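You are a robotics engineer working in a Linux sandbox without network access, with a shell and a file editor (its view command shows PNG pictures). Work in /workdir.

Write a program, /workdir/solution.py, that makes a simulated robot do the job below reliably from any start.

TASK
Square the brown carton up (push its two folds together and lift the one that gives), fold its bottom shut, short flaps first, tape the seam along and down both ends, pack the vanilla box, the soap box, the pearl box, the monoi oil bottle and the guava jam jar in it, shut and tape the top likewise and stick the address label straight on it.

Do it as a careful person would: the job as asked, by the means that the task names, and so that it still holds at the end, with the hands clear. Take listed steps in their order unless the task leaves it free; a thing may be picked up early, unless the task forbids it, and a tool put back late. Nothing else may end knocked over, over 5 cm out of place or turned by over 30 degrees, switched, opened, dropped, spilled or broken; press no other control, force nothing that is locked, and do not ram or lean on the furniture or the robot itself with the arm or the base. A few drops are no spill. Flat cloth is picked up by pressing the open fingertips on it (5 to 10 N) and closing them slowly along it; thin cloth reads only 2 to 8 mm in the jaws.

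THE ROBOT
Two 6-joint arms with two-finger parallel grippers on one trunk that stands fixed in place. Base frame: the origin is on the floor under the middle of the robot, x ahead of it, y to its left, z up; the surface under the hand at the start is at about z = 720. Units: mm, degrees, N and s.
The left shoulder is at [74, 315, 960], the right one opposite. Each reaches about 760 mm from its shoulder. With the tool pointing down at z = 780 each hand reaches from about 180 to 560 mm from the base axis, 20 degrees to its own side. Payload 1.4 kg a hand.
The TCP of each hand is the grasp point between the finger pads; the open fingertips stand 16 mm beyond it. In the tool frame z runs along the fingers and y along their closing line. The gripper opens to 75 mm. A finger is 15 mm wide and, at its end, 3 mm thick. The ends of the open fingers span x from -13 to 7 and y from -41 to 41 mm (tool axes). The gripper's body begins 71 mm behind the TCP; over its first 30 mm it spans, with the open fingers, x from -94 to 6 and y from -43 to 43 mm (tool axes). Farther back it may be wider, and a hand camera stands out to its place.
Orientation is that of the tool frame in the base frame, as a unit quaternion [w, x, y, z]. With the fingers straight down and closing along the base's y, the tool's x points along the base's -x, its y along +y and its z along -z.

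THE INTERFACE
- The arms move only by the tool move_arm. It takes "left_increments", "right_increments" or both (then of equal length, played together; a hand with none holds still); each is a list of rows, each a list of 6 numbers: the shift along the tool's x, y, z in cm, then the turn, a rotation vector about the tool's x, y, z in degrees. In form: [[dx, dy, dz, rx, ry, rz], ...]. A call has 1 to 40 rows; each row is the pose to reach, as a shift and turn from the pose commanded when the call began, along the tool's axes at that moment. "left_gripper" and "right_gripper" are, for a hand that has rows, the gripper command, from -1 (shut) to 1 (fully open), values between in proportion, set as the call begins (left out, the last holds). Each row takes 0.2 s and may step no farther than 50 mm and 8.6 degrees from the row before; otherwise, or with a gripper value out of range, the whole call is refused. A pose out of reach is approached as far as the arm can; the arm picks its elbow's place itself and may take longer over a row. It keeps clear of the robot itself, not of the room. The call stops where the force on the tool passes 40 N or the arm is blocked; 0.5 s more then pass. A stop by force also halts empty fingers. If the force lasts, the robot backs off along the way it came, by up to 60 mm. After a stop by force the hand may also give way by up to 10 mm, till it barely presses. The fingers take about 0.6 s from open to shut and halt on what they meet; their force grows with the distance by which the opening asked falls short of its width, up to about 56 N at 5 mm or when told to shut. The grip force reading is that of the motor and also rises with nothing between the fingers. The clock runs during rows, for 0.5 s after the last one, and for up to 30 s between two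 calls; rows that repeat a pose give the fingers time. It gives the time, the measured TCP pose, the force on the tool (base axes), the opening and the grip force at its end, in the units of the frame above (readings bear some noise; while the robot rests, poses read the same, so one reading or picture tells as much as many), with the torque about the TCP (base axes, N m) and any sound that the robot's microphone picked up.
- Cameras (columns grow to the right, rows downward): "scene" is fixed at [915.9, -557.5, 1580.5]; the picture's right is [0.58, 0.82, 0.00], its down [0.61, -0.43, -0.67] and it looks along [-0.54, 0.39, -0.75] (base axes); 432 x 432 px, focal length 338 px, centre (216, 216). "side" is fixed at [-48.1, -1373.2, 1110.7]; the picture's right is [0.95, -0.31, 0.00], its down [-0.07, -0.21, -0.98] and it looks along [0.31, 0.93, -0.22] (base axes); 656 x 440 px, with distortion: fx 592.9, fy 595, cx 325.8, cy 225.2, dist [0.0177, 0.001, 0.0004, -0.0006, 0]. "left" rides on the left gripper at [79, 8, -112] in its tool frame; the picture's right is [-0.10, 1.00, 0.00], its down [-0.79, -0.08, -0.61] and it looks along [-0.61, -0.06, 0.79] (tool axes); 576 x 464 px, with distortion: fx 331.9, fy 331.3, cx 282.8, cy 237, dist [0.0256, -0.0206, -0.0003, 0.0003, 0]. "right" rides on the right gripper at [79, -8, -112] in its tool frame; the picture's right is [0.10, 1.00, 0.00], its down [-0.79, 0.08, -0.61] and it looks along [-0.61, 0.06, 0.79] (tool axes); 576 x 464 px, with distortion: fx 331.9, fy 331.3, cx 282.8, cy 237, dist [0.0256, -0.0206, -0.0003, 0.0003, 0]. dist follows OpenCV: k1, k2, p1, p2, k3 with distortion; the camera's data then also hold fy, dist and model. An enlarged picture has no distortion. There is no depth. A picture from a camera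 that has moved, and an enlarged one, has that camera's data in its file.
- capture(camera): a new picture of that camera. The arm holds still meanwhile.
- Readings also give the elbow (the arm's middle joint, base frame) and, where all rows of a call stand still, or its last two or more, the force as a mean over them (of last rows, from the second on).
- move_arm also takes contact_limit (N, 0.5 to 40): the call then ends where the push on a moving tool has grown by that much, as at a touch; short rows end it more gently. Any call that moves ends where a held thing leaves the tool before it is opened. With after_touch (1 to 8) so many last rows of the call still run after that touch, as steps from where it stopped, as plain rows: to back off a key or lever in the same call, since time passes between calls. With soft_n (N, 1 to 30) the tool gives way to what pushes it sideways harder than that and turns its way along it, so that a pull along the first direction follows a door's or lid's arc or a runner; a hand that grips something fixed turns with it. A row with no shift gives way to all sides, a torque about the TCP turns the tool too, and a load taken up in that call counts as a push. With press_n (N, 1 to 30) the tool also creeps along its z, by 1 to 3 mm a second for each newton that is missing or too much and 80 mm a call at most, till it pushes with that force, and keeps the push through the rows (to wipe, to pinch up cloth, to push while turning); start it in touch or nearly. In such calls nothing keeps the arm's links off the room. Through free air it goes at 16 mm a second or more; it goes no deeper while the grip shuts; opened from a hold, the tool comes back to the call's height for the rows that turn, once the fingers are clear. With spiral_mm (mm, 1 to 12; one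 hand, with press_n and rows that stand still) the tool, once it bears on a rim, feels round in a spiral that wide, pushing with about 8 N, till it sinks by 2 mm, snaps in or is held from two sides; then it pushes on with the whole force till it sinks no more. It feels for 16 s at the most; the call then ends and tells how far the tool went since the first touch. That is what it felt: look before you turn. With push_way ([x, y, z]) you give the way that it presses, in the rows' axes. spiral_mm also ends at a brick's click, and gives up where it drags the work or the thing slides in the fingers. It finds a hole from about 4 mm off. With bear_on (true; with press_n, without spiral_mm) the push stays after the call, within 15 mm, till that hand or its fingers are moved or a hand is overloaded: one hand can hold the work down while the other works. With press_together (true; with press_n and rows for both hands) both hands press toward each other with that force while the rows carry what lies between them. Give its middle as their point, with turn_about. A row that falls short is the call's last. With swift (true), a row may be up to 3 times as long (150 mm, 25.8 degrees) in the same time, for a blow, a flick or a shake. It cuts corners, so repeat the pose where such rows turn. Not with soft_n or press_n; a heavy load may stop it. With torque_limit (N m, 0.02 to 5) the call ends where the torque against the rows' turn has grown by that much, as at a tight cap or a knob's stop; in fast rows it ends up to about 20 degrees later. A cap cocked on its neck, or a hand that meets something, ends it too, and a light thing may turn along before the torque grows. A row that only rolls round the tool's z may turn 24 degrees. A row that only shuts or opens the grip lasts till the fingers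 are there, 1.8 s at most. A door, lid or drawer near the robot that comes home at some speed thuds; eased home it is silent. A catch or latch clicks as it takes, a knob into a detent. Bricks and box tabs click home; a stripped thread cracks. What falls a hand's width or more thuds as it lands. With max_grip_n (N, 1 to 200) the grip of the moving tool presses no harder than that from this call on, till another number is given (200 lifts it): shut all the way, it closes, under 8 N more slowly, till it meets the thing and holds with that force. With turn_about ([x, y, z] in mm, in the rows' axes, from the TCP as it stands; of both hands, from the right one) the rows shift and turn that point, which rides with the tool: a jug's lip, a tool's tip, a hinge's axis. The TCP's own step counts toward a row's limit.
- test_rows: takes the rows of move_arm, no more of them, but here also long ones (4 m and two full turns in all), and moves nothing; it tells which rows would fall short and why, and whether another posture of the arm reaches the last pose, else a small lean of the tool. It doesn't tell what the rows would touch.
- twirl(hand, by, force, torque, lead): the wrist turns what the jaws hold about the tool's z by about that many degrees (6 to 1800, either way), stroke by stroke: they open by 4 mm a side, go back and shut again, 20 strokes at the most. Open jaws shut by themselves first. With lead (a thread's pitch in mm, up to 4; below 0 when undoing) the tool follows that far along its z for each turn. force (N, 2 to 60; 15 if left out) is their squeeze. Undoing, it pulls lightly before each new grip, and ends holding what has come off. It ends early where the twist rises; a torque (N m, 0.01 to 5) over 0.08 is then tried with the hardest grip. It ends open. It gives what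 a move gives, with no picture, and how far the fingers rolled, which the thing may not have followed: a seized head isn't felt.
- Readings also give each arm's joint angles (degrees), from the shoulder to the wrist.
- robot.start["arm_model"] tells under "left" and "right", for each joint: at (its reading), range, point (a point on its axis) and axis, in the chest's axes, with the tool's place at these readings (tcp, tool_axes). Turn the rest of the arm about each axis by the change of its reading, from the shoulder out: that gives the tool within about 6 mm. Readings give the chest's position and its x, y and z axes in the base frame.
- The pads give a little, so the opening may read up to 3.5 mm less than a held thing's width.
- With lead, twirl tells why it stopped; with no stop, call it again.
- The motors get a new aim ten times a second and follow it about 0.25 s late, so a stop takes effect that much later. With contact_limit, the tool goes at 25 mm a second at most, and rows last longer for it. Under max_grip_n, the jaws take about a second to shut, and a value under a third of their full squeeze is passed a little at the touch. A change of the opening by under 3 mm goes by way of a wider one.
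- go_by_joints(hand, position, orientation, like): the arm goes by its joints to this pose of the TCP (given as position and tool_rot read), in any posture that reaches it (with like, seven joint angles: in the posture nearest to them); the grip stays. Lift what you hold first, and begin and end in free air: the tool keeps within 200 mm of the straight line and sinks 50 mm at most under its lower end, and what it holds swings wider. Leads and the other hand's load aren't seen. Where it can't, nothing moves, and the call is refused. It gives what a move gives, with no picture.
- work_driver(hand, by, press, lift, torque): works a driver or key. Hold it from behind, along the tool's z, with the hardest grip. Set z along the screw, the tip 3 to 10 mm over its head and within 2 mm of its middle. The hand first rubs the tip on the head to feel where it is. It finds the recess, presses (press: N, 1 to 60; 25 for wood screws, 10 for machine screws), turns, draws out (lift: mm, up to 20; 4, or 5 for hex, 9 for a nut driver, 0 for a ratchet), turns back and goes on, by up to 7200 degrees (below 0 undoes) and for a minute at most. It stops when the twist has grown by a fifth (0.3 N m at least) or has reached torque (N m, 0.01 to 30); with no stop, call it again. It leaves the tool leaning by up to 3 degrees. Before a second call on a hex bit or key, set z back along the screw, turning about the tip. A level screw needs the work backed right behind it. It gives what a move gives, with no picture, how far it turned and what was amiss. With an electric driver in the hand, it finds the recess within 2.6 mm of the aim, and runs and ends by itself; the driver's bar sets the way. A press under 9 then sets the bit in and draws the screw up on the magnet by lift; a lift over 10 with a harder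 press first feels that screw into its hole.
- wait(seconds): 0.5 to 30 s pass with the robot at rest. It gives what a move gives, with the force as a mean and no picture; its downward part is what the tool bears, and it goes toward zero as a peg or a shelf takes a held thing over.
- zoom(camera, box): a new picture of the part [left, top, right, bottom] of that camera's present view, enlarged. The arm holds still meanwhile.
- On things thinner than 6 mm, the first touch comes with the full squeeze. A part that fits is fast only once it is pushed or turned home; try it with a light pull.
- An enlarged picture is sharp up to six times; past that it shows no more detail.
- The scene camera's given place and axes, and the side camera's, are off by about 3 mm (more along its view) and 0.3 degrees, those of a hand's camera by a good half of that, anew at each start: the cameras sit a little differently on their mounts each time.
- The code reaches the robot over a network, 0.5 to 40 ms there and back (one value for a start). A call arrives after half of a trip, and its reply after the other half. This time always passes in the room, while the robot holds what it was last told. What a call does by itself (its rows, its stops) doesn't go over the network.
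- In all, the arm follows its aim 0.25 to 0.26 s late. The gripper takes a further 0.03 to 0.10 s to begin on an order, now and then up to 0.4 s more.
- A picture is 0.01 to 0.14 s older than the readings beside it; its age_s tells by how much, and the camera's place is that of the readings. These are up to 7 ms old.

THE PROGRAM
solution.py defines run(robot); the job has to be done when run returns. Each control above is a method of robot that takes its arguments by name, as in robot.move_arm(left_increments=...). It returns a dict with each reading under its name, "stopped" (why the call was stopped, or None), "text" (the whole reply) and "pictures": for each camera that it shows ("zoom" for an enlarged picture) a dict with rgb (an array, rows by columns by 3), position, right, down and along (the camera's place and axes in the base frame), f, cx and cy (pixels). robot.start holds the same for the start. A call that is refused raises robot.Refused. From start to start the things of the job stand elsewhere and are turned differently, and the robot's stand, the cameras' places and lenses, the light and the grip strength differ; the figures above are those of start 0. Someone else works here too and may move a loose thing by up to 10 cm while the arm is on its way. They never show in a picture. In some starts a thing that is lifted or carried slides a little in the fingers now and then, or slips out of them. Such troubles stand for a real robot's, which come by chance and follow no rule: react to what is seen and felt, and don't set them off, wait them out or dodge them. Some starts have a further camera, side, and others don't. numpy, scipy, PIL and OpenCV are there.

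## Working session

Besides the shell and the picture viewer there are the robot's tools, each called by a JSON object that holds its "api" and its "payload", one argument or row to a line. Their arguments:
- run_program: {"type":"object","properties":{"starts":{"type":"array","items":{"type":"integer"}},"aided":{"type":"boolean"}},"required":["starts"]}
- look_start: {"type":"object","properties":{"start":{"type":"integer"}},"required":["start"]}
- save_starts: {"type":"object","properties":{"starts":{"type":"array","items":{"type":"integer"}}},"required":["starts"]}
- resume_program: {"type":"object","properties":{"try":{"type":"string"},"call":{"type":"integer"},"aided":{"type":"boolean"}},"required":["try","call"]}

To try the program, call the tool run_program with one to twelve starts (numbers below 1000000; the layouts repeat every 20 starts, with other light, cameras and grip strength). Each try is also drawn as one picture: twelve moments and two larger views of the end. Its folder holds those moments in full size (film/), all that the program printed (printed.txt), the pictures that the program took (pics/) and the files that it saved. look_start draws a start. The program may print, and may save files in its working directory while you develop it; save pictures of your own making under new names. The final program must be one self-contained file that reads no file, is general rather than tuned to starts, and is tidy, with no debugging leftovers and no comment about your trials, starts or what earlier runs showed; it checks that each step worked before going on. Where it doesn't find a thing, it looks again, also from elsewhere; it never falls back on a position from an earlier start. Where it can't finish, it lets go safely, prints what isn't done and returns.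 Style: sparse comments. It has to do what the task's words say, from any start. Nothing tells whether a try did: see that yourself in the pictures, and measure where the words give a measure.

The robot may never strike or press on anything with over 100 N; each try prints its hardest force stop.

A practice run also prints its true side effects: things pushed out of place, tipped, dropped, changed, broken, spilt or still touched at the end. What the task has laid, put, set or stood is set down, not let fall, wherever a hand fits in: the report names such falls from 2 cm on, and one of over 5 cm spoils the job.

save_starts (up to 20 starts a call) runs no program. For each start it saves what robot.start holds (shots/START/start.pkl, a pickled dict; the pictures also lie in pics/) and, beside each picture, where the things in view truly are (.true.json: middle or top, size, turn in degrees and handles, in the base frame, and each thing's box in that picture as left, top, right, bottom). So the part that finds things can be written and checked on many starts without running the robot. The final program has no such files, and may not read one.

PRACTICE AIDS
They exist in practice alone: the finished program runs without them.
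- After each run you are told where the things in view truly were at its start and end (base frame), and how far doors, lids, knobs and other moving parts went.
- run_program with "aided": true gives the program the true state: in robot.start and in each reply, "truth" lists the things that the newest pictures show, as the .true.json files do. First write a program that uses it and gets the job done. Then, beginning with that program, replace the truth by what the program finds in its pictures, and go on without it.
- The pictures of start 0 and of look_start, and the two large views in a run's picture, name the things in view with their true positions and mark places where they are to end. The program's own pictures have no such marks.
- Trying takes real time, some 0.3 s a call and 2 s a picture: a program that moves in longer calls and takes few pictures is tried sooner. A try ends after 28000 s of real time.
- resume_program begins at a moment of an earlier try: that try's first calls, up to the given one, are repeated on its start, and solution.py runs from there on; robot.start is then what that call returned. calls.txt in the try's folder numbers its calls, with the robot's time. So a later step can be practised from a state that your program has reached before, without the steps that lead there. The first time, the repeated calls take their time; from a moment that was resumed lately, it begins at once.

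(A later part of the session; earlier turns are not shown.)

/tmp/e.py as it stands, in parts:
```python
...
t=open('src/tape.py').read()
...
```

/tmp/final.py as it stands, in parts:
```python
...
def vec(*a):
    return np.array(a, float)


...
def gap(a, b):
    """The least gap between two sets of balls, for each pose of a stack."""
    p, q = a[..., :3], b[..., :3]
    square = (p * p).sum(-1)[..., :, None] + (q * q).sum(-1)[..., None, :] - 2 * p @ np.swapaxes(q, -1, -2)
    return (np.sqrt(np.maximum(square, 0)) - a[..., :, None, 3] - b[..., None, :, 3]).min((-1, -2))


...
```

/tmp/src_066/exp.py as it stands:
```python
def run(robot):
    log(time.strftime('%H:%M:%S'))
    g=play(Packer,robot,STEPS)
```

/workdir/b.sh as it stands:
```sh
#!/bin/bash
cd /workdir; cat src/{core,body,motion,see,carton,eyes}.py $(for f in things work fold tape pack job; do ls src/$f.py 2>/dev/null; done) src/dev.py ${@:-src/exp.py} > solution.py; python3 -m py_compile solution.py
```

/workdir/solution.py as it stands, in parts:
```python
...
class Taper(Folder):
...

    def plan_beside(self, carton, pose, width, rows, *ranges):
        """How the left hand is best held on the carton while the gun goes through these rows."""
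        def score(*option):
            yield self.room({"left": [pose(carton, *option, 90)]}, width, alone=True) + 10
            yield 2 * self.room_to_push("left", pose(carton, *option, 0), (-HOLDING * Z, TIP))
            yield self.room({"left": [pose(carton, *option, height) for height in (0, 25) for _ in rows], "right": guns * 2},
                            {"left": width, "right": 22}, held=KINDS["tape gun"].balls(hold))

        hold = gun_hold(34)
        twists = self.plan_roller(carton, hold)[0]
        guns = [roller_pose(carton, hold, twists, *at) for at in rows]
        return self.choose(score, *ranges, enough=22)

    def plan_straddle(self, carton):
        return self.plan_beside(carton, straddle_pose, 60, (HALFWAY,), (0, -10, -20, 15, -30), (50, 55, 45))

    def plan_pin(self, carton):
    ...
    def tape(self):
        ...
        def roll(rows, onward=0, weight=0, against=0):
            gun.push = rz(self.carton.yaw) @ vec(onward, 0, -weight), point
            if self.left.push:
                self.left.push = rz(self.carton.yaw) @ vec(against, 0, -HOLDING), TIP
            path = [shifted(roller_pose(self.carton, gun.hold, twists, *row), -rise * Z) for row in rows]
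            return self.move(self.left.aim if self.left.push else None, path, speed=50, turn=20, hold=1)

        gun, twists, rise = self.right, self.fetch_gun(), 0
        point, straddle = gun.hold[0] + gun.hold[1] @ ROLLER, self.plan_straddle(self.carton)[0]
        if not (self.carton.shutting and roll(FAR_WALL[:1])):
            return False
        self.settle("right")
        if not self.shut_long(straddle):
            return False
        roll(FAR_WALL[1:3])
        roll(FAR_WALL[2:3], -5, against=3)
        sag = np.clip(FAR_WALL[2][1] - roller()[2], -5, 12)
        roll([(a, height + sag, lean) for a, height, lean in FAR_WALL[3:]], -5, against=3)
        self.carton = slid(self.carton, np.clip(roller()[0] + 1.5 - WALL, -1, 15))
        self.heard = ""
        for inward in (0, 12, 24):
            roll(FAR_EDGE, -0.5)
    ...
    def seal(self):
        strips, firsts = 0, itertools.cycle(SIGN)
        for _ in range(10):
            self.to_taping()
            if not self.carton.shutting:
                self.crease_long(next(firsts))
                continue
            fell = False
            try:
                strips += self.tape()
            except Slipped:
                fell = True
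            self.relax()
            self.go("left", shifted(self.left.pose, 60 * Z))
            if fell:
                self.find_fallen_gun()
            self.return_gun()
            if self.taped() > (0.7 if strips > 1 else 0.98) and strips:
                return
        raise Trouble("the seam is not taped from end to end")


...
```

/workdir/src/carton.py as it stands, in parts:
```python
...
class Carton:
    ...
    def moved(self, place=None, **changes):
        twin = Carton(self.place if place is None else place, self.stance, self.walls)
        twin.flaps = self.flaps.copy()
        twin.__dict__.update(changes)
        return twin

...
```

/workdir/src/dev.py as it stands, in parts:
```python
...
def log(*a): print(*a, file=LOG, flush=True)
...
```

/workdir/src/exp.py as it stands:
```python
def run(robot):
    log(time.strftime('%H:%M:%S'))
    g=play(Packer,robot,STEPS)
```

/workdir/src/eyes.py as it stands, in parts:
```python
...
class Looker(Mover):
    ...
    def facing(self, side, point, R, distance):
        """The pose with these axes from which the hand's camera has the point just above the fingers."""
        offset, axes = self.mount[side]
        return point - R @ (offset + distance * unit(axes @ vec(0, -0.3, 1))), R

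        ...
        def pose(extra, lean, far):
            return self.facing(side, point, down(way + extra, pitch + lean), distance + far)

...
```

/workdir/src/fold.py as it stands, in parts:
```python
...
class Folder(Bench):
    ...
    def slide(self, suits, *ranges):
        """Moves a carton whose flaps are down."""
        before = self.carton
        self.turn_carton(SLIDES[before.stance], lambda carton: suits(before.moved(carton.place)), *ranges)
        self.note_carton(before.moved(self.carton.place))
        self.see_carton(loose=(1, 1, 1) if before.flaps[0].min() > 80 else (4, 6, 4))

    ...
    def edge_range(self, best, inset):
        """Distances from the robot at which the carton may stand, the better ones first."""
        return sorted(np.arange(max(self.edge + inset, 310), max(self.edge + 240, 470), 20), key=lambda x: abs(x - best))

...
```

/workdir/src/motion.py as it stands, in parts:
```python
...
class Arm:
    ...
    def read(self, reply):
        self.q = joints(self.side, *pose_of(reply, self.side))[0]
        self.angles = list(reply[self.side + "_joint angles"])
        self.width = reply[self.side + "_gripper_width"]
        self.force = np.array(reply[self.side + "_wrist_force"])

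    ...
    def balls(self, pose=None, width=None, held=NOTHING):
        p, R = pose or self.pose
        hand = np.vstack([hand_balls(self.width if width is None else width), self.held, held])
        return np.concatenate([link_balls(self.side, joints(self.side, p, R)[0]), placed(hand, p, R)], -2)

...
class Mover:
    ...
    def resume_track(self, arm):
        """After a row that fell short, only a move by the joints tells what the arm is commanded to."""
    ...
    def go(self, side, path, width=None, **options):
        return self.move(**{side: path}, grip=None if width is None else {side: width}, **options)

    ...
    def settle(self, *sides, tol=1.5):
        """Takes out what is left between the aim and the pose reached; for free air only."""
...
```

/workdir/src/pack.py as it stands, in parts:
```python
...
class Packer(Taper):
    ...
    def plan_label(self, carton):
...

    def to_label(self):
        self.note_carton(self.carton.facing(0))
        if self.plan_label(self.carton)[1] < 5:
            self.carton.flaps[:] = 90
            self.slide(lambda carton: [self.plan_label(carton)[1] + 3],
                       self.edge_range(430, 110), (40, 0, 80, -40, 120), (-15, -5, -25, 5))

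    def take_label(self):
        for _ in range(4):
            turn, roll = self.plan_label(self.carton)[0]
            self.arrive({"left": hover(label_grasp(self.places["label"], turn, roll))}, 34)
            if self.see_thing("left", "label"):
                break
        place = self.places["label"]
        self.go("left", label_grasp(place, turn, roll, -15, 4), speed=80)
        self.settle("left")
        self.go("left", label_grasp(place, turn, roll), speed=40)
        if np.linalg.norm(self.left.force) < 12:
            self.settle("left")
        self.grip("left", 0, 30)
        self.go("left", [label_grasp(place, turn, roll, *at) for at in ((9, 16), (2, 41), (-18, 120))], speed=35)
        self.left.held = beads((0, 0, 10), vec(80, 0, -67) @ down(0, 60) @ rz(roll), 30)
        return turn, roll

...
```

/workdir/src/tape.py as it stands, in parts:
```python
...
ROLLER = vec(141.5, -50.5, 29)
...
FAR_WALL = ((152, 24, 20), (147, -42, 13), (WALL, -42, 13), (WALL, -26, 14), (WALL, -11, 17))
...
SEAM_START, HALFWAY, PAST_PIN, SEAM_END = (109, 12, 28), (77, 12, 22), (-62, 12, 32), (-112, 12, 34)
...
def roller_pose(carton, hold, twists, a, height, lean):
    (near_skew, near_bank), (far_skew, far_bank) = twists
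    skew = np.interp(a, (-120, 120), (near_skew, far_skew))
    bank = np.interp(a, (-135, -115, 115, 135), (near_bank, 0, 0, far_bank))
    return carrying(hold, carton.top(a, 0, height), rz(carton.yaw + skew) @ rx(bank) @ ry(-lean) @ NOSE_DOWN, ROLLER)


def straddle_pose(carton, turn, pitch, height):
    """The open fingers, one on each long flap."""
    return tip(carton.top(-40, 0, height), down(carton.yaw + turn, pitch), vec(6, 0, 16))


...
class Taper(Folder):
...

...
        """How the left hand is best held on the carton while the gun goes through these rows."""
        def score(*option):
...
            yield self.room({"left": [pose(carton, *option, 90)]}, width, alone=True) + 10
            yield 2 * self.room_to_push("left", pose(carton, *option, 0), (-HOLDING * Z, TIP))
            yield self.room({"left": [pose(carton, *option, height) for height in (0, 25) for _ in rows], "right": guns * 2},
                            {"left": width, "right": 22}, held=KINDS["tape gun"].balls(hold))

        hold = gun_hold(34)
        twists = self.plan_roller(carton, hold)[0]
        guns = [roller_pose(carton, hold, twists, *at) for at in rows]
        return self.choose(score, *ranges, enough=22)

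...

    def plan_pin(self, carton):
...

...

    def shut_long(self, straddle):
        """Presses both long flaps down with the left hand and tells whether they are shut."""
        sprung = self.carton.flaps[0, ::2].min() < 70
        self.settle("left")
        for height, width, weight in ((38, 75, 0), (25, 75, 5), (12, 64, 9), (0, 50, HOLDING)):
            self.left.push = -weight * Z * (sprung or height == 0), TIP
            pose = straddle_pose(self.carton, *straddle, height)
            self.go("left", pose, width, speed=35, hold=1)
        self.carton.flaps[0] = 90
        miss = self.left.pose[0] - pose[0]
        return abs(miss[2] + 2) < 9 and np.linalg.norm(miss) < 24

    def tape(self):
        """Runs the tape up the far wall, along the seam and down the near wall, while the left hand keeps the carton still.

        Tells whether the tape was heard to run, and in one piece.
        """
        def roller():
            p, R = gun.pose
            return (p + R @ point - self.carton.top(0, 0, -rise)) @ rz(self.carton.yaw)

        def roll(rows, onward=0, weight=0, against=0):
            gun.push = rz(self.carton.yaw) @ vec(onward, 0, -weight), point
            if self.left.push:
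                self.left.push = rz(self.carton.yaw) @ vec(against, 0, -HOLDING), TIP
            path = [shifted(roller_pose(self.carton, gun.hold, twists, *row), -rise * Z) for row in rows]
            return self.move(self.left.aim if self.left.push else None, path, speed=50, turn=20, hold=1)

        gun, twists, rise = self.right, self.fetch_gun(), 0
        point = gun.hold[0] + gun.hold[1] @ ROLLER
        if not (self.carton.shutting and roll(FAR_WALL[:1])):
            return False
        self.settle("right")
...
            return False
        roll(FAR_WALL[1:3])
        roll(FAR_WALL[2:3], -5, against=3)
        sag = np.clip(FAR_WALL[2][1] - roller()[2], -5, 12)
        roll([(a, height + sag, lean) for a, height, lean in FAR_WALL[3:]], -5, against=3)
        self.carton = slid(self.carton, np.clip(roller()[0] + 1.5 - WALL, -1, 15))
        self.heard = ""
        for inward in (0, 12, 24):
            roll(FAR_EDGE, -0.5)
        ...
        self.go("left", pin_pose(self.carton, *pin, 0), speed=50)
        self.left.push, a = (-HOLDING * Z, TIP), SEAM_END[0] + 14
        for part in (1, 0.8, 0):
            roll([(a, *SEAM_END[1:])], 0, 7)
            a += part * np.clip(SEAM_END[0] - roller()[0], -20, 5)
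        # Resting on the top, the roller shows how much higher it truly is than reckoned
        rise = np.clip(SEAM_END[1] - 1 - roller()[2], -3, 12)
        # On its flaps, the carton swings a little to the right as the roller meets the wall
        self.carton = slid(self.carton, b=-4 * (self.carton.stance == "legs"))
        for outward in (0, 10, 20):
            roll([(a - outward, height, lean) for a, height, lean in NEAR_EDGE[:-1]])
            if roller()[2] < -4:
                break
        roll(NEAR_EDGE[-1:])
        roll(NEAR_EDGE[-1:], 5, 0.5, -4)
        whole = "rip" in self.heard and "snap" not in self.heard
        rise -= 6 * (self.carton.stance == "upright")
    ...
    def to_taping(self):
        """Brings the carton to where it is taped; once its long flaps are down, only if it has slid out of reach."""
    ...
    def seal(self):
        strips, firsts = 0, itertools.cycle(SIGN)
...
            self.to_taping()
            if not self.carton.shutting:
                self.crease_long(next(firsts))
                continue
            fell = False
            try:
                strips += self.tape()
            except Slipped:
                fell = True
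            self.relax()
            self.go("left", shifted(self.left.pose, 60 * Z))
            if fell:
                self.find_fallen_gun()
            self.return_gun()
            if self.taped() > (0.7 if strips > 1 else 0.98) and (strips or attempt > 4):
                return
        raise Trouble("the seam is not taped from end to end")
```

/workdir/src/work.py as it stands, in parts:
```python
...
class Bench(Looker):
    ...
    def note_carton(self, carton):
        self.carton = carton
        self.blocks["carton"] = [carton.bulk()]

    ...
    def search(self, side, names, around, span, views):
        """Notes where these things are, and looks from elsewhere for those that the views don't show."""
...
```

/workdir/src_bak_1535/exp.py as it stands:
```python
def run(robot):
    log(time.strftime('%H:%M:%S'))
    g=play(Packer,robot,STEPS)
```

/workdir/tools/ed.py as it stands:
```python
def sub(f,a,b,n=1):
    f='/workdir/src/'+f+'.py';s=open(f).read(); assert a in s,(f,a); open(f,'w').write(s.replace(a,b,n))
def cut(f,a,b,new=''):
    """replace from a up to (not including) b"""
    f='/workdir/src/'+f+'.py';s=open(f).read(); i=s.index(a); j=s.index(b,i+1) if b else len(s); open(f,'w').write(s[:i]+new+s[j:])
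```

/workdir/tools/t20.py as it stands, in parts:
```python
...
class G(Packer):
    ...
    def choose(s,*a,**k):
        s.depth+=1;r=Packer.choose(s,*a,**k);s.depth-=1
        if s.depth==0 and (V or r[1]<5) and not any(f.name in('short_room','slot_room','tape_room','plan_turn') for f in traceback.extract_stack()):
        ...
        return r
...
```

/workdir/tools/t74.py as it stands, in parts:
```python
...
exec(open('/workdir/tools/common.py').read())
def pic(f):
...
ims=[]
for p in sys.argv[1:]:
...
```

```bash
cd /workdir && cat > /tmp/e1.py <<'EOF'
exec(open('tools/ed.py').read())
sub('tape','''    def plan_beside(self, carton, pose, width, rows, *ranges):
        """How the left hand is best held on the carton while the gun goes through these rows."""
        def score(*option):
''','''    def plan_beside(self, carton, pose, width, rows, *ranges, waiting=(), berth=0):
        """How the left hand is best held on the carton while the gun goes through these rows."""
        def score(*option):
            for gun, height in itertools.product(waiting, (0, 55)):
                yield gap(self.left.balls(pose(carton, *option, height), width), self.right.balls(gun, 22)) - berth
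''')
sub('tape','''    def plan_straddle(self, carton):
        return self.plan_beside(carton, straddle_pose, 60, (HALFWAY,), (0, -10, -20, 15, -30), (50, 55, 45))
''','''    def plan_straddle(self, carton, **gun):
        return self.plan_beside(carton, straddle_pose, 60, (HALFWAY,), (0, -10, -20, 15, -30), (50, 55, 45), **gun)
''')
sub('tape','''    def shut_long(self, straddle):
        """Presses both long flaps down with the left hand and tells whether they are shut."""
        sprung = self.carton.flaps[0, ::2].min() < 70
        if not self.go("left", straddle_pose(self.carton, *straddle, 55), speed=80):
            return False
        self.settle("left")
''','''    def come_over_seam(self, twists):
        """Brings the left hand over the long flaps while the gun waits at the far wall; gives how it is held, or None."""
        waiting = [roller_pose(self.carton, self.right.hold, twists, *at) for at in FAR_WALL[:2]]
        for berth in (23, 45, 70):
            straddle = self.plan_straddle(self.carton, waiting=waiting, berth=berth)[0]
            if self.go("left", straddle_pose(self.carton, *straddle, 55), speed=80):
                return straddle
            self.resume_track(self.left)

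    def shut_long(self, straddle):
        """Presses both long flaps down with the left hand and tells whether they are shut."""
        sprung = self.carton.flaps[0, ::2].min() < 70
        self.settle("left")
''')
sub('tape','''        point, straddle = gun.hold[0] + gun.hold[1] @ ROLLER, self.plan_straddle(self.carton)[0]
''','''        point = gun.hold[0] + gun.hold[1] @ ROLLER
''')
sub('tape','''        if not self.shut_long(straddle):
''','''        straddle = self.come_over_seam(twists)
        if not (straddle and self.shut_long(straddle)):
''')
sub('tape','''        for _ in range(10):
            self.to_taping()''','''        for attempt in range(10):
            self.to_taping()''')
sub('tape','''0.98) and strips:''','''0.98) and (strips or attempt > 4):''')
EOF
python3 /tmp/e1.py; python3 tools/t74.py 083_start210 083_start212 083_start213 2>&1 | tail
```

```text
(no output)
```

View /workdir/view/a.png

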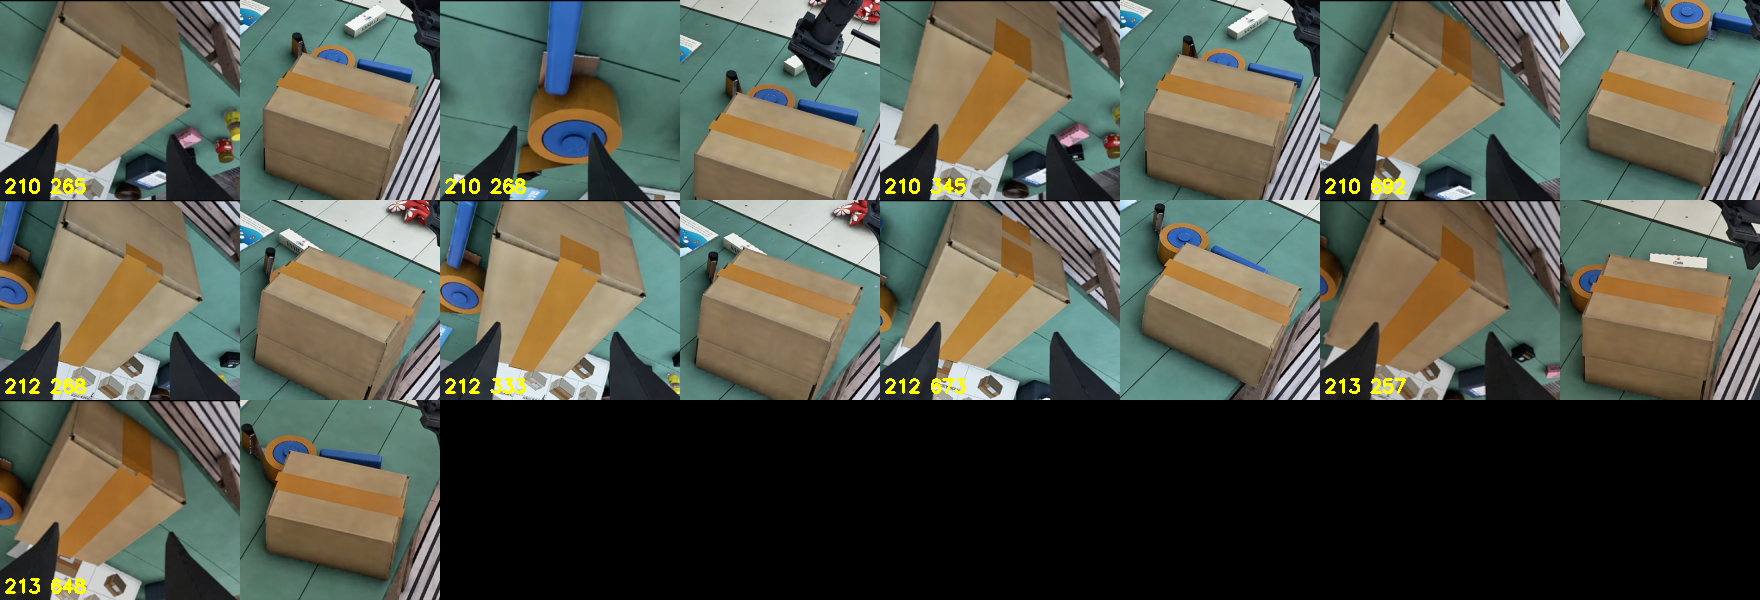

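```bash
cd /workdir && grep -n "def turn_carton" -B28 -A42 src/fold.py; grep -n "SLIDES" -A3 src/fold.py | head -12
```

```text
193-        self.relax("left")
194-        self.move([stop(30, 40), stop(90, 190)], fork(94))
195-        self.note_carton(carton.moved(walls=92.0))
196-        self.home("left")
197-        for angle, force in ((100, 6), (118, 4), (135, 3)):
198-            lift(angle, force, 2)
199-        self.wait(30)
200-        self.relax()
201-        self.go("right", [fork(angle, 0, 12, lean=30) for angle in (125, 110, 100, 90)] + [fork(90, 15, 40, lean=30)], speed=80)
202-        self.home("right")
203-
204-    def square(self):
205-        for squeeze in (18, 21, 21, 24, 24):
206-            before = self.carton
207-            self.raise_walls(squeeze)
208-            self.see_carton(loose=(20, 4, 4), others=[before.moved(walls=angle) for angle in (2.0, 26.0)])
209-            if abs(self.carton.walls - 92) < 9:
210-                return
211-        raise Trouble("the carton does not stay square")
212-
213-    def plan_turn(self, turn, place):
214-        """The grip of each hand for taking the carton there, and the room that leaves."""
215-        def best(side, grips):
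216-            return self.choose(lambda grip: self.room({side: turn.path(side, self.carton.place, place, grip)}, grip[0], alone=True), grips, enough=25)
217-
218-        plans = max(([best(side, grips) for side, grips in zip(SIGN, pair)] for pair in turn.pairs), key=lambda plans: min(room for _, room in plans))
219-        return {side: plan[0][0] for side, plan in zip(SIGN, plans)}, min(room for _, room in plans)
220-
221:    def turn_carton(self, turn, suits, *ranges):
222-        """Turns the carton with both hands and sets it down where it suits what comes next."""
223-        def score(*place):
224-            yield self.free(turn.result(vec(*place)))
225-            yield self.plan_turn(turn, vec(*place))[1] - 5
226-            yield from suits(turn.result(vec(*place)))
227-
228-        def plan():
229-            place = vec(*self.choose(score, *ranges)[0])
230-            grips = self.plan_turn(turn, place)[0]
231-            widths.update({side: grip[0] for side, grip in grips.items()})
232-            return {side: turn.path(side, self.carton.place, place, grip)[0] for side, grip in grips.items()}, (place, grips)
233-
234-        def follow(k, squeeze=0, **options):
235-            """Each step makes up for the hands' sag under the load; the squeeze magnifies a difference between them."""
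236-            across = rz(np.interp(k, (3, 9), (start[2], place[2]))) @ Y
237-            for side, arm in self.arm.items():
238-                arm.push = (-SIGN[side] * squeeze * across + 0.7 * Z * (2 < k < 11), TIP) if squeeze else None
239-            # Coming back down at the end of a lift takes friction off the lead, which would else count as a blocked arm
240-            ups = (10, 0) if turn is OVER and k in (3, 4) else (0,)
241-            moved = self.move(**{side: [shifted(path[k], trim[side] * (squeeze > 0) + up * Z) for up in ups] for side, path in paths.items()}, **options)
242-            misses = {side: arm.miss + trim[side] for side, arm in self.arm.items()}
243-            for side in SIGN if k > 2 else ():
244-                miss = 0.43 * misses[side] + 0.17 * misses[OTHER[side]]
245-                trim[side] = np.clip(trim[side] - miss + across * (miss @ across), -20, 20)
246-            return moved
247-
248-        widths, trim = {}, {side: 0 * X for side in SIGN}
249-        place, grips = self.approach(plan, widths)
250-        start = self.carton.place
251-        paths = {side: turn.path(side, start, place, grip) for side, grip in grips.items()}
252-        lead = max(self.arm[side].lead(pose, (turn.force * Y, TIP)) for side, path in paths.items() for pose in path[2:12])
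253-        force = turn.force * min(1, 72 / lead)
254-        follow(1)
255-        self.settle("left", "right")
256-        if (follow(2, speed=30) and follow(2, force, hold=2) and follow(3, force, speed=50)
257-                and all(follow(k, force, speed=70, turn=30) for k in range(4, 11)) and follow(11, force, speed=30, hold=1)):
258-            follow(12, speed=60)
259-            follow(13)
260-        else:
261-            self.relax()
262-            self.move(**{side: shifted(arm.pose, vec(0, 70 * SIGN[side], 30)) for side, arm in self.arm.items()}, speed=60)
263-        self.note_carton(turn.result(place))
63:SLIDES = {"upright": Turn("upright", 0, 88, (62, 62, 62), 0, 7.5, [(PUSHING, PUSHING)]),
64-          "legs": Turn("legs", 0, 88, (150, 168, 143), 0, 6, [(PUSHING, PUSHING)])}
65-
66-
--
268:        self.turn_carton(SLIDES[before.stance], lambda carton: suits(before.moved(carton.place)), *ranges)
269-        self.note_carton(before.moved(self.carton.place))
270-        self.see_carton(loose=(1, 1, 1) if before.flaps[0].min() > 80 else (4, 6, 4))
271-
```

```bash
cd /workdir && cat > /tmp/e2.py <<'EOF'
exec(open('tools/ed.py').read())
cut('pack','    def to_label(self):','    def take_label','''    def to_label(self):
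        """A hand that is turned against the label lays it a little askew, so the carton goes where there is no need to."""
        def suits(carton):
            (turn, _), room = self.plan_label(carton)
            return min(room, 10) - 0.5 * abs(turn) + 3

        self.note_carton(self.carton.facing(0))
        self.carton.flaps[:] = 90
        ranges = self.edge_range(430, 110), (40, 0, 80, -40, 120), (-15, -5, -25, 5)
        if suits(self.carton) < min(8, self.choose(lambda *place: suits(self.carton.moved(vec(*place))), *ranges)[1] - 2):
            self.slide(lambda carton: [suits(carton)], *ranges)

''')
EOF
python3 /tmp/e2.py; ./b.sh; nproc; for k in 0 1 2 3; do (timeout 400 python3 tools/t20.py "range($k,20,4)" > /tmp/o$k.txt 2>&1 &) ; done; head -5 runs/083_start212/calls.txt; sed -n '225,262p' runs/083_start212/calls.txt | cut -c1-150
```

```text
2
1 1.2 s move_arm
2 4.1 s move_arm
3 4.1 s zoom
4 4.4 s zoom
5 4.5 s zoom
225 404.2 s move_arm
226 405.8 s move_arm
227 407.3 s move_arm
228 409.0 s move_arm
229 411.3 s move_arm
230 416.5 s move_arm
231 416.6 s zoom
232 418.9 s move_arm
233 418.9 s capture
234 418.9 s zoom
235 422.6 s move_arm
236 422.6 s capture
237 424.2 s move_arm
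238 424.9 s move_arm
239 425.6 s move_arm
240 426.7 s move_arm
241 427.5 s move_arm
242 429.0 s move_arm
243 430.3 s move_arm
244 431.4 s move_arm
245 438.7 s move_arm
246 443.5 s move_arm
247 443.5 s zoom
248 443.5 s capture
249 444.0 s capture
250 445.8 s move_arm
251 446.7 s move_arm
252 447.7 s move_arm
253 448.9 s move_arm
254 450.2 s move_arm
255 451.3 s move_arm
256 452.4 s move_arm
257 454.0 s move_arm
258 456.3 s move_arm
259 457.4 s move_arm
260 459.0 s move_arm
261 461.5 s move_arm
262 462.6 s move_arm
```

```bash
cd /workdir && cat src/dev.py | head -120; ls runs | tail -62 | tr '\n' ' '
```

```text
import time, pickle, sys, zlib, traceback
np.set_printoptions(precision=1, suppress=True, linewidth=220)
LOG = open('log.txt', 'w')
def log(*a): print(*a, file=LOG, flush=True)
STD = ('position','tool_rot','wrist_force','moment','gripper_width','finger_force','joint angles','elbow','chest','clock','allow a turn','mean force','stops so far')
TRUTH = {}
NOW = {'clock': 0, 'n': 0, 'truth': [], 'shot': 0, 'ang': {}}
VIEWS = []
def I(v): return ','.join('%d' % round(x) for x in np.ravel(v))
class Counted:
    def __init__(self, robot): self.r = robot; self.see(robot.start)
    def see(self, r):
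        NOW['clock'] = r.get('clock', NOW['clock'])
        if 'truth' in r: NOW['truth'] = r['truth']
        for t in r.get('truth', []): TRUTH[t['name']] = dict(t, n=NOW['n'])
    def __getattr__(self, k):
        a = getattr(self.r, k)
        if k in ('start', 'Refused'): return a
        def f(*x, **kw):
            NOW['n'] += 1
            r = a(*x, **kw); self.see(r)
            e = [l for l in r['text'].split('\n') if l and not any(k in l.split(':')[0] for k in STD)]
            if e and k not in ('zoom', 'capture'): log('  !', NOW['clock'], [x[:160] for x in e])
            return r
        return f
import types
sys.modules['sol'] = _M = types.ModuleType('sol')
for _c in [c for c in list(globals().values()) if isinstance(c, type) and c.__module__ == Arm.__module__]: _c.__module__ = 'sol'; setattr(_M, _c.__name__, _c)
def keep(name, obj):
    open(name + '.pkz', 'wb').write(zlib.compress(pickle.dumps(obj), 1))
def plain(v): return dict(v.__dict__, maps={})
def changes():
    out = []
    for t in sorted(NOW['truth'], key=lambda t: t['name']):
        w = t['name'].split()
        if w[0] == 'brown' and len(w) > 2: n, v, tol = ''.join(x[0] for x in w[2:]), vec(t.get('now', 0)), 1.5
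        elif 'centre' in t: n, v, tol = w[0][:4], vec(*t['centre'], t.get('yaw', 0), t.get('tilt', 0)), 2.5
        else: continue
        if n not in ('lw', 'bw') and (n not in NOW['ang'] or abs(NOW['ang'][n] - v).max() > tol): NOW['ang'][n] = v; out.append(n + '=' + I(v))
    return ' '.join(out)
def hook(cls, name, after):
    old = getattr(cls, name)
    def new(self, *a, **k):
        r = old(self, *a, **k); after(self, r, a, k); return r
    setattr(cls, name, new)
def caller():
    return '/'.join('/'.join(f.name for f in traceback.extract_stack()[:-1] if f.name not in ('new', 'go', 'caller', '<lambda>', 'run', 'play', '<listcomp>', '<module>', 'moved_', 'chose_', 'saw_', 'shot_') and f.name[0] != '_' and 'run' not in f.name and f.name != 'main').split('/')[-2:])
def moved_(g, r, a, k):
    k = dict(k, **dict(zip(SIGN, a)))
    lead = lambda m: np.linalg.norm(m.told[0] - forward(m.side, m.q)[0])
    log('m%d t%d' % (NOW['n'], NOW['clock']), caller(), *['%s e%s F%s' % (s[0], I(m.miss), I(m.force)) + ' w%d' % m.width * (len(m.held) > 0) + ' L%d' % lead(m) * int(lead(m) > 80) for s, m in g.arm.items() if k.get(s) is not None], roller_true(g), changes() if not roller_true(g) else re.sub(r'blue=\S* ?', '', changes()))
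def shot_(g, r, a, k):
    NOW['shot'] += 1; r.id = NOW['shot']; r.arms = {s: (m.pose, m.hold, m.width, m.aim) for s, m in g.arm.items()}
    keep('v%03d' % r.id, (plain(r), dict(TRUTH), g.carton and g.carton.__dict__, dict(g.places), NOW['n'], caller()))
def chose_(g, r, a, k):
    if not any(f.name in ('lookout', 'plan_roller', 'make_room', 'choose', 'plan_turn', 'short_room', 'slot_room', 'tape_room') for f in traceback.extract_stack()): log('  choose', caller(), [I(x) if not isinstance(x, (str, tuple)) else x for x in r[0]], '%.0f' % r[1])
SHARES = []
def saw_(g, r, a, k):
    c = g.carton; s = '/'.join('%d' % (100 * x) for x in SHARES); SHARES.clear(); log('  SAW v%d' % NOW['shot'], s, c.stance, c.place, 'w%.0f' % c.walls, I(c.flaps[0]), I(c.flaps[1]), 'off %.0f' % r, changes())
hook(Mover, 'grip', lambda g, r, a, k: a[1] == 0 and log('  grip %s %.1f' % (a[0], r)))
hook(Mover, 'move', moved_); hook(Looker, 'zoom', shot_); hook(Looker, 'shoot', shot_); hook(Mover, 'choose', chose_); hook(Bench, 'see_carton', saw_)
def _spy(name, fmt):
    old = globals()[name]
    def new(*a, **k):
        r = old(*a, **k); log('  ' + name, fmt(r, a)); return r
    globals()[name] = new
_fit = fit_carton
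def fit_carton(*a, **k):
    r = _fit(*a, **k); SHARES.append(r[1]); return r
_spy('find', lambda r, a: '%s %s %.2f v%s' % (a[1], r[0], r[1], [getattr(v, 'id', 0) for v in a[0]]))
STEPS = [s for _, ss in STAGES for s in ss]
def play(cls, robot, steps, resume=None):
    """steps: names of methods (or (name, args)); resume: (run, index) goes on after that many steps."""
    first = 0
    if resume:
        state, NOW_, T = pickle.loads(zlib.decompress(open('/workdir/runs/%s/ck%02d.pkz' % resume, 'rb').read()))
        NOW.update(NOW_); TRUTH.update(T); first = resume[1]
        g = cls.__new__(cls); g.__dict__.update(state); g.robot = Counted(robot); g.take(robot.start)
        for o, d in ((g, dict(heard='', gun_rest=g.places['tape gun'], gun_fell=False, homes={s: home_pose(s, 0) for s in SIGN})), (g.left, dict(gripped=0, unsure=False)), (g.right, dict(gripped=0, unsure=False))):
            for a, b in d.items(): o.__dict__.setdefault(a, b)
    else: g = cls(Counted(robot))
    try:
        for k, step in list(enumerate(steps))[first:]:
            name, *args = step if isinstance(step, tuple) else (step,)
            t = time.process_time(); log('== %d %s' % (k, name))
            name(g) if callable(name) else getattr(g, name)(*args)
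            keep('ck%02d' % (k + 1), ({a: b for a, b in g.__dict__.items() if a != 'robot'}, NOW, TRUTH))
            log('== ck%02d call %d t%d cpu %.0f %s' % (k + 1, NOW['n'], NOW['clock'], time.process_time() - t, time.strftime('%H:%M:%S')))
    except Exception:
        log(traceback.format_exc()[-900:]); print(traceback.format_exc()[-200:])
        try: g.give_up()
        except Exception: log(traceback.format_exc()[-900:])
    return g
def gun_true(t, R0):
    from scipy.optimize import least_squares
    c, h = vec(*t['centre']), vec(*t['handles'][0])
    def f(r):
        R = from_rotvec(r) @ R0
        return np.r_[R @ vec(-94, -15, 0) - (h - c), np.degrees(np.arccos(R[2, 2])) - t['tilt'], wrap(heading(R[:, 0]) - t['yaw']) * np.hypot(*R[:2, 0])]
    R = from_rotvec(least_squares(f, np.zeros(3)).x) @ R0
    return c - R @ vec(0, 0, 29), R
def roller_true(g):
    """true roller in the true carton's frame, its bank, and the roller as reckoned in the reckoned carton's frame"""
    if not (g.right.laden and 'blue tape gun' in TRUTH and 'brown carton' in TRUTH): return ''
    c, pose, hold, t = g.carton, g.right.pose, g.right.hold, TRUTH['brown carton']
    p, R = pose[0] + pose[1] @ hold[0], pose[1] @ hold[1]
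    if R[2, 0] > -0.5: return ''
    pt, Rt = gun_true(TRUTH['blue tape gun'], R)
    yaw = c.yaw + wrap(t['yaw'] - c.yaw, 180); b = rz(yaw) @ Y; s = np.sign((vec(*t['centre']) - c.centre) @ b)
    ct = c.moved(np.r_[(vec(*t['centre']) - s * (rz(yaw) @ vec(-85 * np.cos(np.radians(c.walls)), 87, 0)))[:2], yaw])
    return 'T[%s b%d] R[%s]' % (I((pt + Rt @ ROLLER - ct.top(0, 0, 0)) @ rz(yaw)), round(np.degrees(np.arcsin(Rt[2, 2]))), I((p + R @ ROLLER - c.top(0, 0, 0)) @ rz(c.yaw)))
hook(Taper, 'see_gun', lambda g, r, a, k: log('  GUN v%d %s' % (NOW['shot'], r), roller_true(g)))
077_start73 078_start80 078_start81 078_start82 078_start83 078_start84 078_start85 078_start86 078_start88 078_start89 078_start92 078_start94 078_start95 079_start100 079_start101 079_start102 079_start103 079_start104 079_start105 079_start106 079_start107 079_start108 079_start109 079_start110 079_start111 080_start103 080_start104 080_start107 080_start108 080_start112 080_start113 080_start114 080_start115 080_start116 080_start117 080_start118 080_start119 081_start119 082_start120 082_start121 082_start122 082_start123 082_start124 082_start125 082_start126 082_start127 082_start128 082_start129 082_start131 082_start135 083_start210 083_start211 083_start212 083_start213 083_start214 083_start215 083_start216 083_start217 083_start218 083_start219 083_start220 083_start221 
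```

```bash
cd /workdir && python3 - <<'EOF'
import glob,re
for d in sorted(glob.glob('runs/082_*'))+['runs/079_start110','runs/080_start112','runs/078_start92']:
    L=open(d+'/log.txt').read().split('\n')
    end=[i for i,l in enumerate(L) if 'tape/roll' in l and not any('tape' in m for m in L[i+1:i+4])]
    ends=[i for i in end if any('seal' in m for m in L[i+1:i+3])]
    if not ends: continue
    i=ends[0];out=[]
    for l in L[i-9:i]:
        if 'heard' in l: out.append('<'+re.search(r'heard:([^\']*)',l).group(1).strip()[:30]+'>')
        elif 'short' in l: out.append('<SHORT>')
        else:
            m=re.search(r'r e(\S+) F(\S+)',l);t=re.search(r'T\[(\S+)',l)
            if m: out.append('e%s'%m.group(1)+(' T%s'%t.group(1) if t else ''))
    print(d[-6:],' | '.join(out[-8:]))
EOF
cat /tmp/o?.txt | cut -c1-220
```

```text
art120 e0,1,-1 T-133,-4,-11 | <rip> | e2,0,-2 T-133,-4,-13 | <rip> | e3,-1,-4 T-134,-5,-53 | e3,-1,-5 T-132,-5,-53 | <snap> | e1,0,-1 T-139,-4,-50
art121 e-2,-1,-3 T-135,-2,-19 | <rip> | e0,-1,-2 T-134,-2,-18 | <rip> | e0,-1,-2 T-133,2,-52 | e0,-1,-2 T-134,0,-54 | <snap> | e-1,0,1 T-140,3,-49
art122 e0,0,-2 T-134,0,-12 | <rip> | e3,-1,-4 T-133,2,-13 | <rip> | e3,0,-6 T-134,5,-50 | e4,-1,-7 T-133,6,-48 | <snap> | e4,-2,-4 T-139,5,-50
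art123 e1,-2,2 T-144,-2,-9 | e1,-2,1 T-137,-3,-11 | e7,-3,0 T-131,1,-9 | <rip, rip> | e6,-2,1 T-130,1,-42 | e7,-2,1 T-131,1,-42 | <snap> | e7,-2,1 T-136,2,-44
art124 e0,-1,8 T-137,2,-8 | <rip> | e2,-1,8 T-136,3,-7 | <rip> | e1,-1,7 T-136,0,-46 | e1,-1,7 T-137,0,-47 | <snap> | e3,-1,3 T-145,1,-48
art125 e2,0,0 T-131,-9,-12 | <rip> | e5,-1,-1 T-131,-2,-12 | <rip> | e4,-1,1 T-131,-1,-45 | e4,-1,0 T-131,-3,-45 | <snap> | e5,-2,-1 T-136,-1,-48
art126 e-1,2,-1 T-139,4,-14 | <rip> | e6,0,-1 T-132,5,-13 | <rip> | e7,-3,0 T-133,5,-47 | e11,-4,0 T-133,6,-45 | <snap> | e9,-2,-1 T-138,10,-48
art127 e0,1,3 T-132,-5,-5 | <rip> | e3,0,3 T-132,-2,-6 | <rip> | e7,-2,7 T-131,1,-36 | e8,-2,7 T-132,2,-37 | <rip, snap> | e8,-1,2 T-138,5,-46
art128 e1,1,0 T-134,-6,-14 | <rip> | e4,0,-1 T-135,1,-12 | <rip> | e4,0,0 T-133,1,-45 | e6,0,-1 T-132,-1,-45 | <snap> | e6,-1,0 T-138,0,-44
art129 e-4,0,0 T-134,1,-13 | <rip> | e3,-2,0 T-134,7,-12 | <rip> | e6,-1,1 T-133,6,-46 | e7,-1,0 T-134,9,-46 | <snap> | e8,-3,-1 T-138,8,-48
art131 e-1,0,-2 T-133,-1,-14 | <rip> | e4,-1,1 T-132,11,-9 | <rip> | e3,-2,2 T-133,9,-44 | e4,-1,1 T-132,8,-43 | <snap> | e3,-1,1 T-139,11,-47
art135 e1,0,-4 T-136,-4,-12 | <rip> | e3,0,-3 T-134,-3,-11 | <rip> | e4,-1,-5 T-135,-4,-51 | e4,-1,-6 T-135,-4,-51 | <snap> | e3,-1,-3 T-142,-3,-51
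art110 e2,-1,3 T-141,-1,-6 | e3,-2,2 T-134,-1,-9 | <rip> | e9,-2,1 T-131,12,-6 | <rip> | e7,-2,2 T-133,11,-42 | <snap> | e9,-2,-2 T-136,11,-46
art112 e0,1,-9 T-138,3,-21 | <rip> | e5,0,-9 T-133,5,-20 | <rip> | e9,-2,-7 T-134,6,-57 | e13,-4,-9 T-132,10,-56 | <snap> | e8,-3,-8 T-138,15,-53
tart92 e2,1,-2 T-140,4,-12 | e3,0,-5 T-136,3,-20 | <rip> | e6,0,-5 T-134,12,-16 | <rip> | e5,0,-5 T-133,10,-50 | <snap> | e7,-2,-7 T-137,9,-52
```

```bash
cd /workdir && cat > /tmp/e3.py <<'EOF'
exec(open('tools/ed.py').read())
sub('tape','''    def tape(self):''','''    def tape(self, swing):''')
sub('tape','''b=-4 * (self.carton.stance == "legs"))''','''b=-swing * (self.carton.stance == "legs"))''')
sub('tape','''strips += self.tape()''','''strips += self.tape(swing=(6.5, 11)[strips % 2])''')
sub('tape','''(0.7 if strips > 1 else 0.98)''','''np.interp(strips, (1, 3), (0.98, 0.7))''')
EOF
python3 /tmp/e3.py; sleep 45; cat /tmp/o?.txt | cut -c1-200
```

```text
# 0 edge 223 405,35,0 ?tape420,-377,9 0.37
   seal 435,-114,5 cpu3 drag433,-110,5:47
   pack_all 403,100,-30 cpu3 drag398,30,-105:66 drag403,100,-30:80
   to_short 398,0,-90 cpu0 drag398,0,-90:106
   seal 434,-80,10 cpu13 drag416,-40,-40:69 drag433,-80,10:77
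   t791 calls 398 cpu 26
# 4 edge 325 505,-15,0 ?tape528,-416,10 0.38
   square 505,-126,0 cpu0 REACH raise_walls r 0
   seal 437,-114,5 cpu2 drag435,-110,5:45
   pack_all 465,60,-30 cpu3 pack(46,0):-81 BODY put r -5 restage vani370,-330,-6 drag450,10,-105:38 drag465,60,-30:68 pack(34,-6):3 pick(-88):3 slot(0,0):4 pack(9,0):-17 restage mono370,330,6
   to_short 420,0,-90 cpu0 drag420,0,-90:98
   seal 436,-80,10 cpu16 drag458,-40,-40:42 drag435,-80,10:44
   t806 calls 418 cpu 27
# 1 edge 175 355,-15,0 ?tape375,-426,10 0.33
   square 355,-151,0 cpu1 slide0,-25
   fold_short 390,0,100 cpu1 REACH travel r -1
   seal 412,-114,5 cpu3 drag410,-110,5:46
   pack_all 400,-30,-100 cpu3 drag400,-30,-100:89
   seal 391,-80,10 cpu15 bring(390,-80,10):3 drag395,-55,-45:77 drag390,-80,10:80 slant(22):3 roller((5,0)):-15 beside(15,45):-7 roller((5,0)):-13
   t763 calls 387 cpu 30
# 5 edge 217 425,64,1 ?tape432,-395,18 0.44
   seal 432,-114,5 cpu3 drag430,-110,5:49
   pack_all 397,100,-30 cpu4 drag402,30,-105:57 drag397,100,-30:79 pack(46,-14):-4 restage soap262,530,19 pack(34,-6):-10 restage(30,0,0):-1 pick(311):-1 restage pear297,530,44
   to_short 392,0,-90 cpu0 drag392,0,-90:107
   seal 411,-50,15 cpu15 drag401,-25,-38:86 drag410,-50,15:81
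   t825 calls 420 cpu 27
# 2 edge 226 361,122,14 ?tape406,-266,1 0.31
   fold_short 386,0,100 cpu1 REACH travel r 0
   seal 438,-114,5 cpu3 drag436,-110,5:45
   pack_all 406,100,-30 cpu3 drag391,50,-110:17 REACH travel r 0 drag406,100,-30:69
   to_short 401,0,-90 cpu0 drag401,0,-90:105
   seal 437,-80,10 cpu8 drag418,-40,-40:67 drag436,-80,10:77
   t781 calls 382 cpu 22
# 6 edge 271 456,64,2 ?tape510,-305,7 0.48
   square 484,-21,2 cpu2 slide25,25
   seal 423,-114,5 cpu3 drag421,-110,5:53
   pack_all 391,100,-30 cpu2 drag396,30,-105:61 drag391,100,-30:81
   to_short 406,0,-90 cpu0 drag406,0,-90:104
   seal 442,-50,10 cpu11 drag424,-25,-40:78 drag441,-50,10:85
   t768 calls 387 cpu 24
# 3 edge 370 491,6,3 ?tape586,-360,19 0.60
   seal 462,-144,0 cpu8 drag495,-70,45:36 drag460,-140,0:36 beside(-70,46):2 beside(-70,46):1 GAP tape 32
   pack_all 490,60,-30 cpu3 pack(46,0):-53 restage vani415,-330,-5 drag485,10,-100:27 drag490,60,-30:65 pack(34,-6):-4 restage pear415,280,-3 pack(9,0):-1 restage mono415,280,-3
   to_short 465,0,-90 cpu0 drag465,0,-90:77
   seal 482,-140,0 cpu11 drag502,-70,-45:72 drag480,-140,0:56 beside(-70,46):0 GAP tape 31 CGAP roll 22
   t835 calls 424 cpu 28
# 7 edge 319 509,110,3 ?tape544,-360,-24 0.20
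   square 487,-28,3 cpu1 slide-30,-25 REACH raise_walls r -3
   seal 431,-114,5 cpu2 drag429,-110,5:50
   pack_all 439,100,-30 cpu3 pack(46,12):-85 restage vani364,-430,-23 drag434,30,-105:42 drag439,100,-30:71 pack(34,-6):-5 restage pear364,480,31
   to_short 414,0,-90 cpu0 drag414,0,-90:102
   seal 450,-140,5 cpu13 drag449,-140,5:38 beside(-90,46):4 CGAP roll 21
   to_label 429,40,-5 cpu0 label(-12,90):2
   t824 calls 417 cpu 25
```

```bash
cd /workdir && sleep 130; cat /tmp/o?.txt | grep -i "^#\|label\|TROUBLE\|Error\|beside" | cut -c1-170
```

```text
# 0 edge 223 405,35,0 ?tape420,-377,9 0.37
# 4 edge 325 505,-15,0 ?tape528,-416,10 0.38
# 8 edge 367 493,56,2 ?tape643,-309,6 0.56
   seal 458,-144,0 cpu7 drag492,-55,45:33 drag457,-140,0:38 beside(-70,46):2 GAP tape 32
   seal 479,-140,0 cpu11 drag500,-70,-45:74 drag477,-140,0:57 beside(-70,46):1 beside(-70,46):0 GAP tape 31
# 12 edge 310 526,164,4 ?tape567,-239,2 0.40
   seal 422,-84,5 cpu4 drag420,-80,5:35 beside(-90,46):4
# 16 edge 265 419,83,15
   to_label 435,40,-15 cpu0 label(0,90):-1
# 1 edge 175 355,-15,0 ?tape375,-426,10 0.33
   seal 391,-80,10 cpu15 bring(390,-80,10):3 drag395,-55,-45:77 drag390,-80,10:80 slant(22):3 roller((5,0)):-15 beside(15,45):-7 roller((5,0)):-13
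# 5 edge 217 425,64,1 ?tape432,-395,18 0.44
# 9 edge 214 396,164,23 ?tape434,-241,11 0.39
   to_label 424,40,-15 cpu3 plan(424,40,-15):-6
# 13 edge 262 489,162,-2
   to_label 432,40,-15 cpu0 label(0,90):4
# 17 edge 280 455,85,0
   seal 451,-140,5 cpu11 drag450,-140,5:14 REACH travel l -1 beside(-90,46):4 CGAP roll 21
   to_label 430,40,-15 cpu2 label(-12,90):4 plan(430,40,-15):4
# 2 edge 226 361,122,14 ?tape406,-266,1 0.31
# 6 edge 271 456,64,2 ?tape510,-305,7 0.48
# 10 edge 319 505,35,0 ?tape526,-364,11 0.50
   seal 450,-140,5 cpu13 drag449,-140,5:38 beside(-90,46):4 CGAP roll 21
   to_label 429,40,-5 cpu0 label(-12,90):4
# 14 edge 220 405,135,0 ?tape424,-267,10 0.36
   to_label 430,40,-15 cpu2 plan(430,40,-15):3
# 18 edge 232 417,116,-21
   to_label 422,0,-15 cpu0 label(12,90):-11
# 3 edge 370 491,6,3 ?tape586,-360,19 0.60
   seal 462,-144,0 cpu8 drag495,-70,45:36 drag460,-140,0:36 beside(-70,46):2 beside(-70,46):1 GAP tape 32
   seal 482,-140,0 cpu11 drag502,-70,-45:72 drag480,-140,0:56 beside(-70,46):0 GAP tape 31 CGAP roll 22
# 7 edge 319 509,110,3 ?tape544,-360,-24 0.20
   seal 450,-140,5 cpu13 drag449,-140,5:38 beside(-90,46):4 CGAP roll 21
   to_label 429,40,-5 cpu0 label(-12,90):2
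# 11 edge 214 377,29,-4 ?tape500,-368,7 0.26
   seal 391,-80,10 cpu15 bring(390,-80,10):3 drag390,-40,-40:84 drag390,-80,10:80 slant(22):3 roller((5,0)):-15 beside(15,45):-7 roller((5,0)):-13
# 15 edge 217 347,112,8 ?tape444,-244,7 0.40
   seal 391,-80,10 cpu11 bring(390,-80,10):3 drag391,-40,-40:83 drag390,-80,10:80 slant(22):3 roller((5,0)):-15 beside(15,45):-7 roller((5,0)):-13
# 19 edge 325 520,117,10 ?tape601,-307,-3 0.62
```

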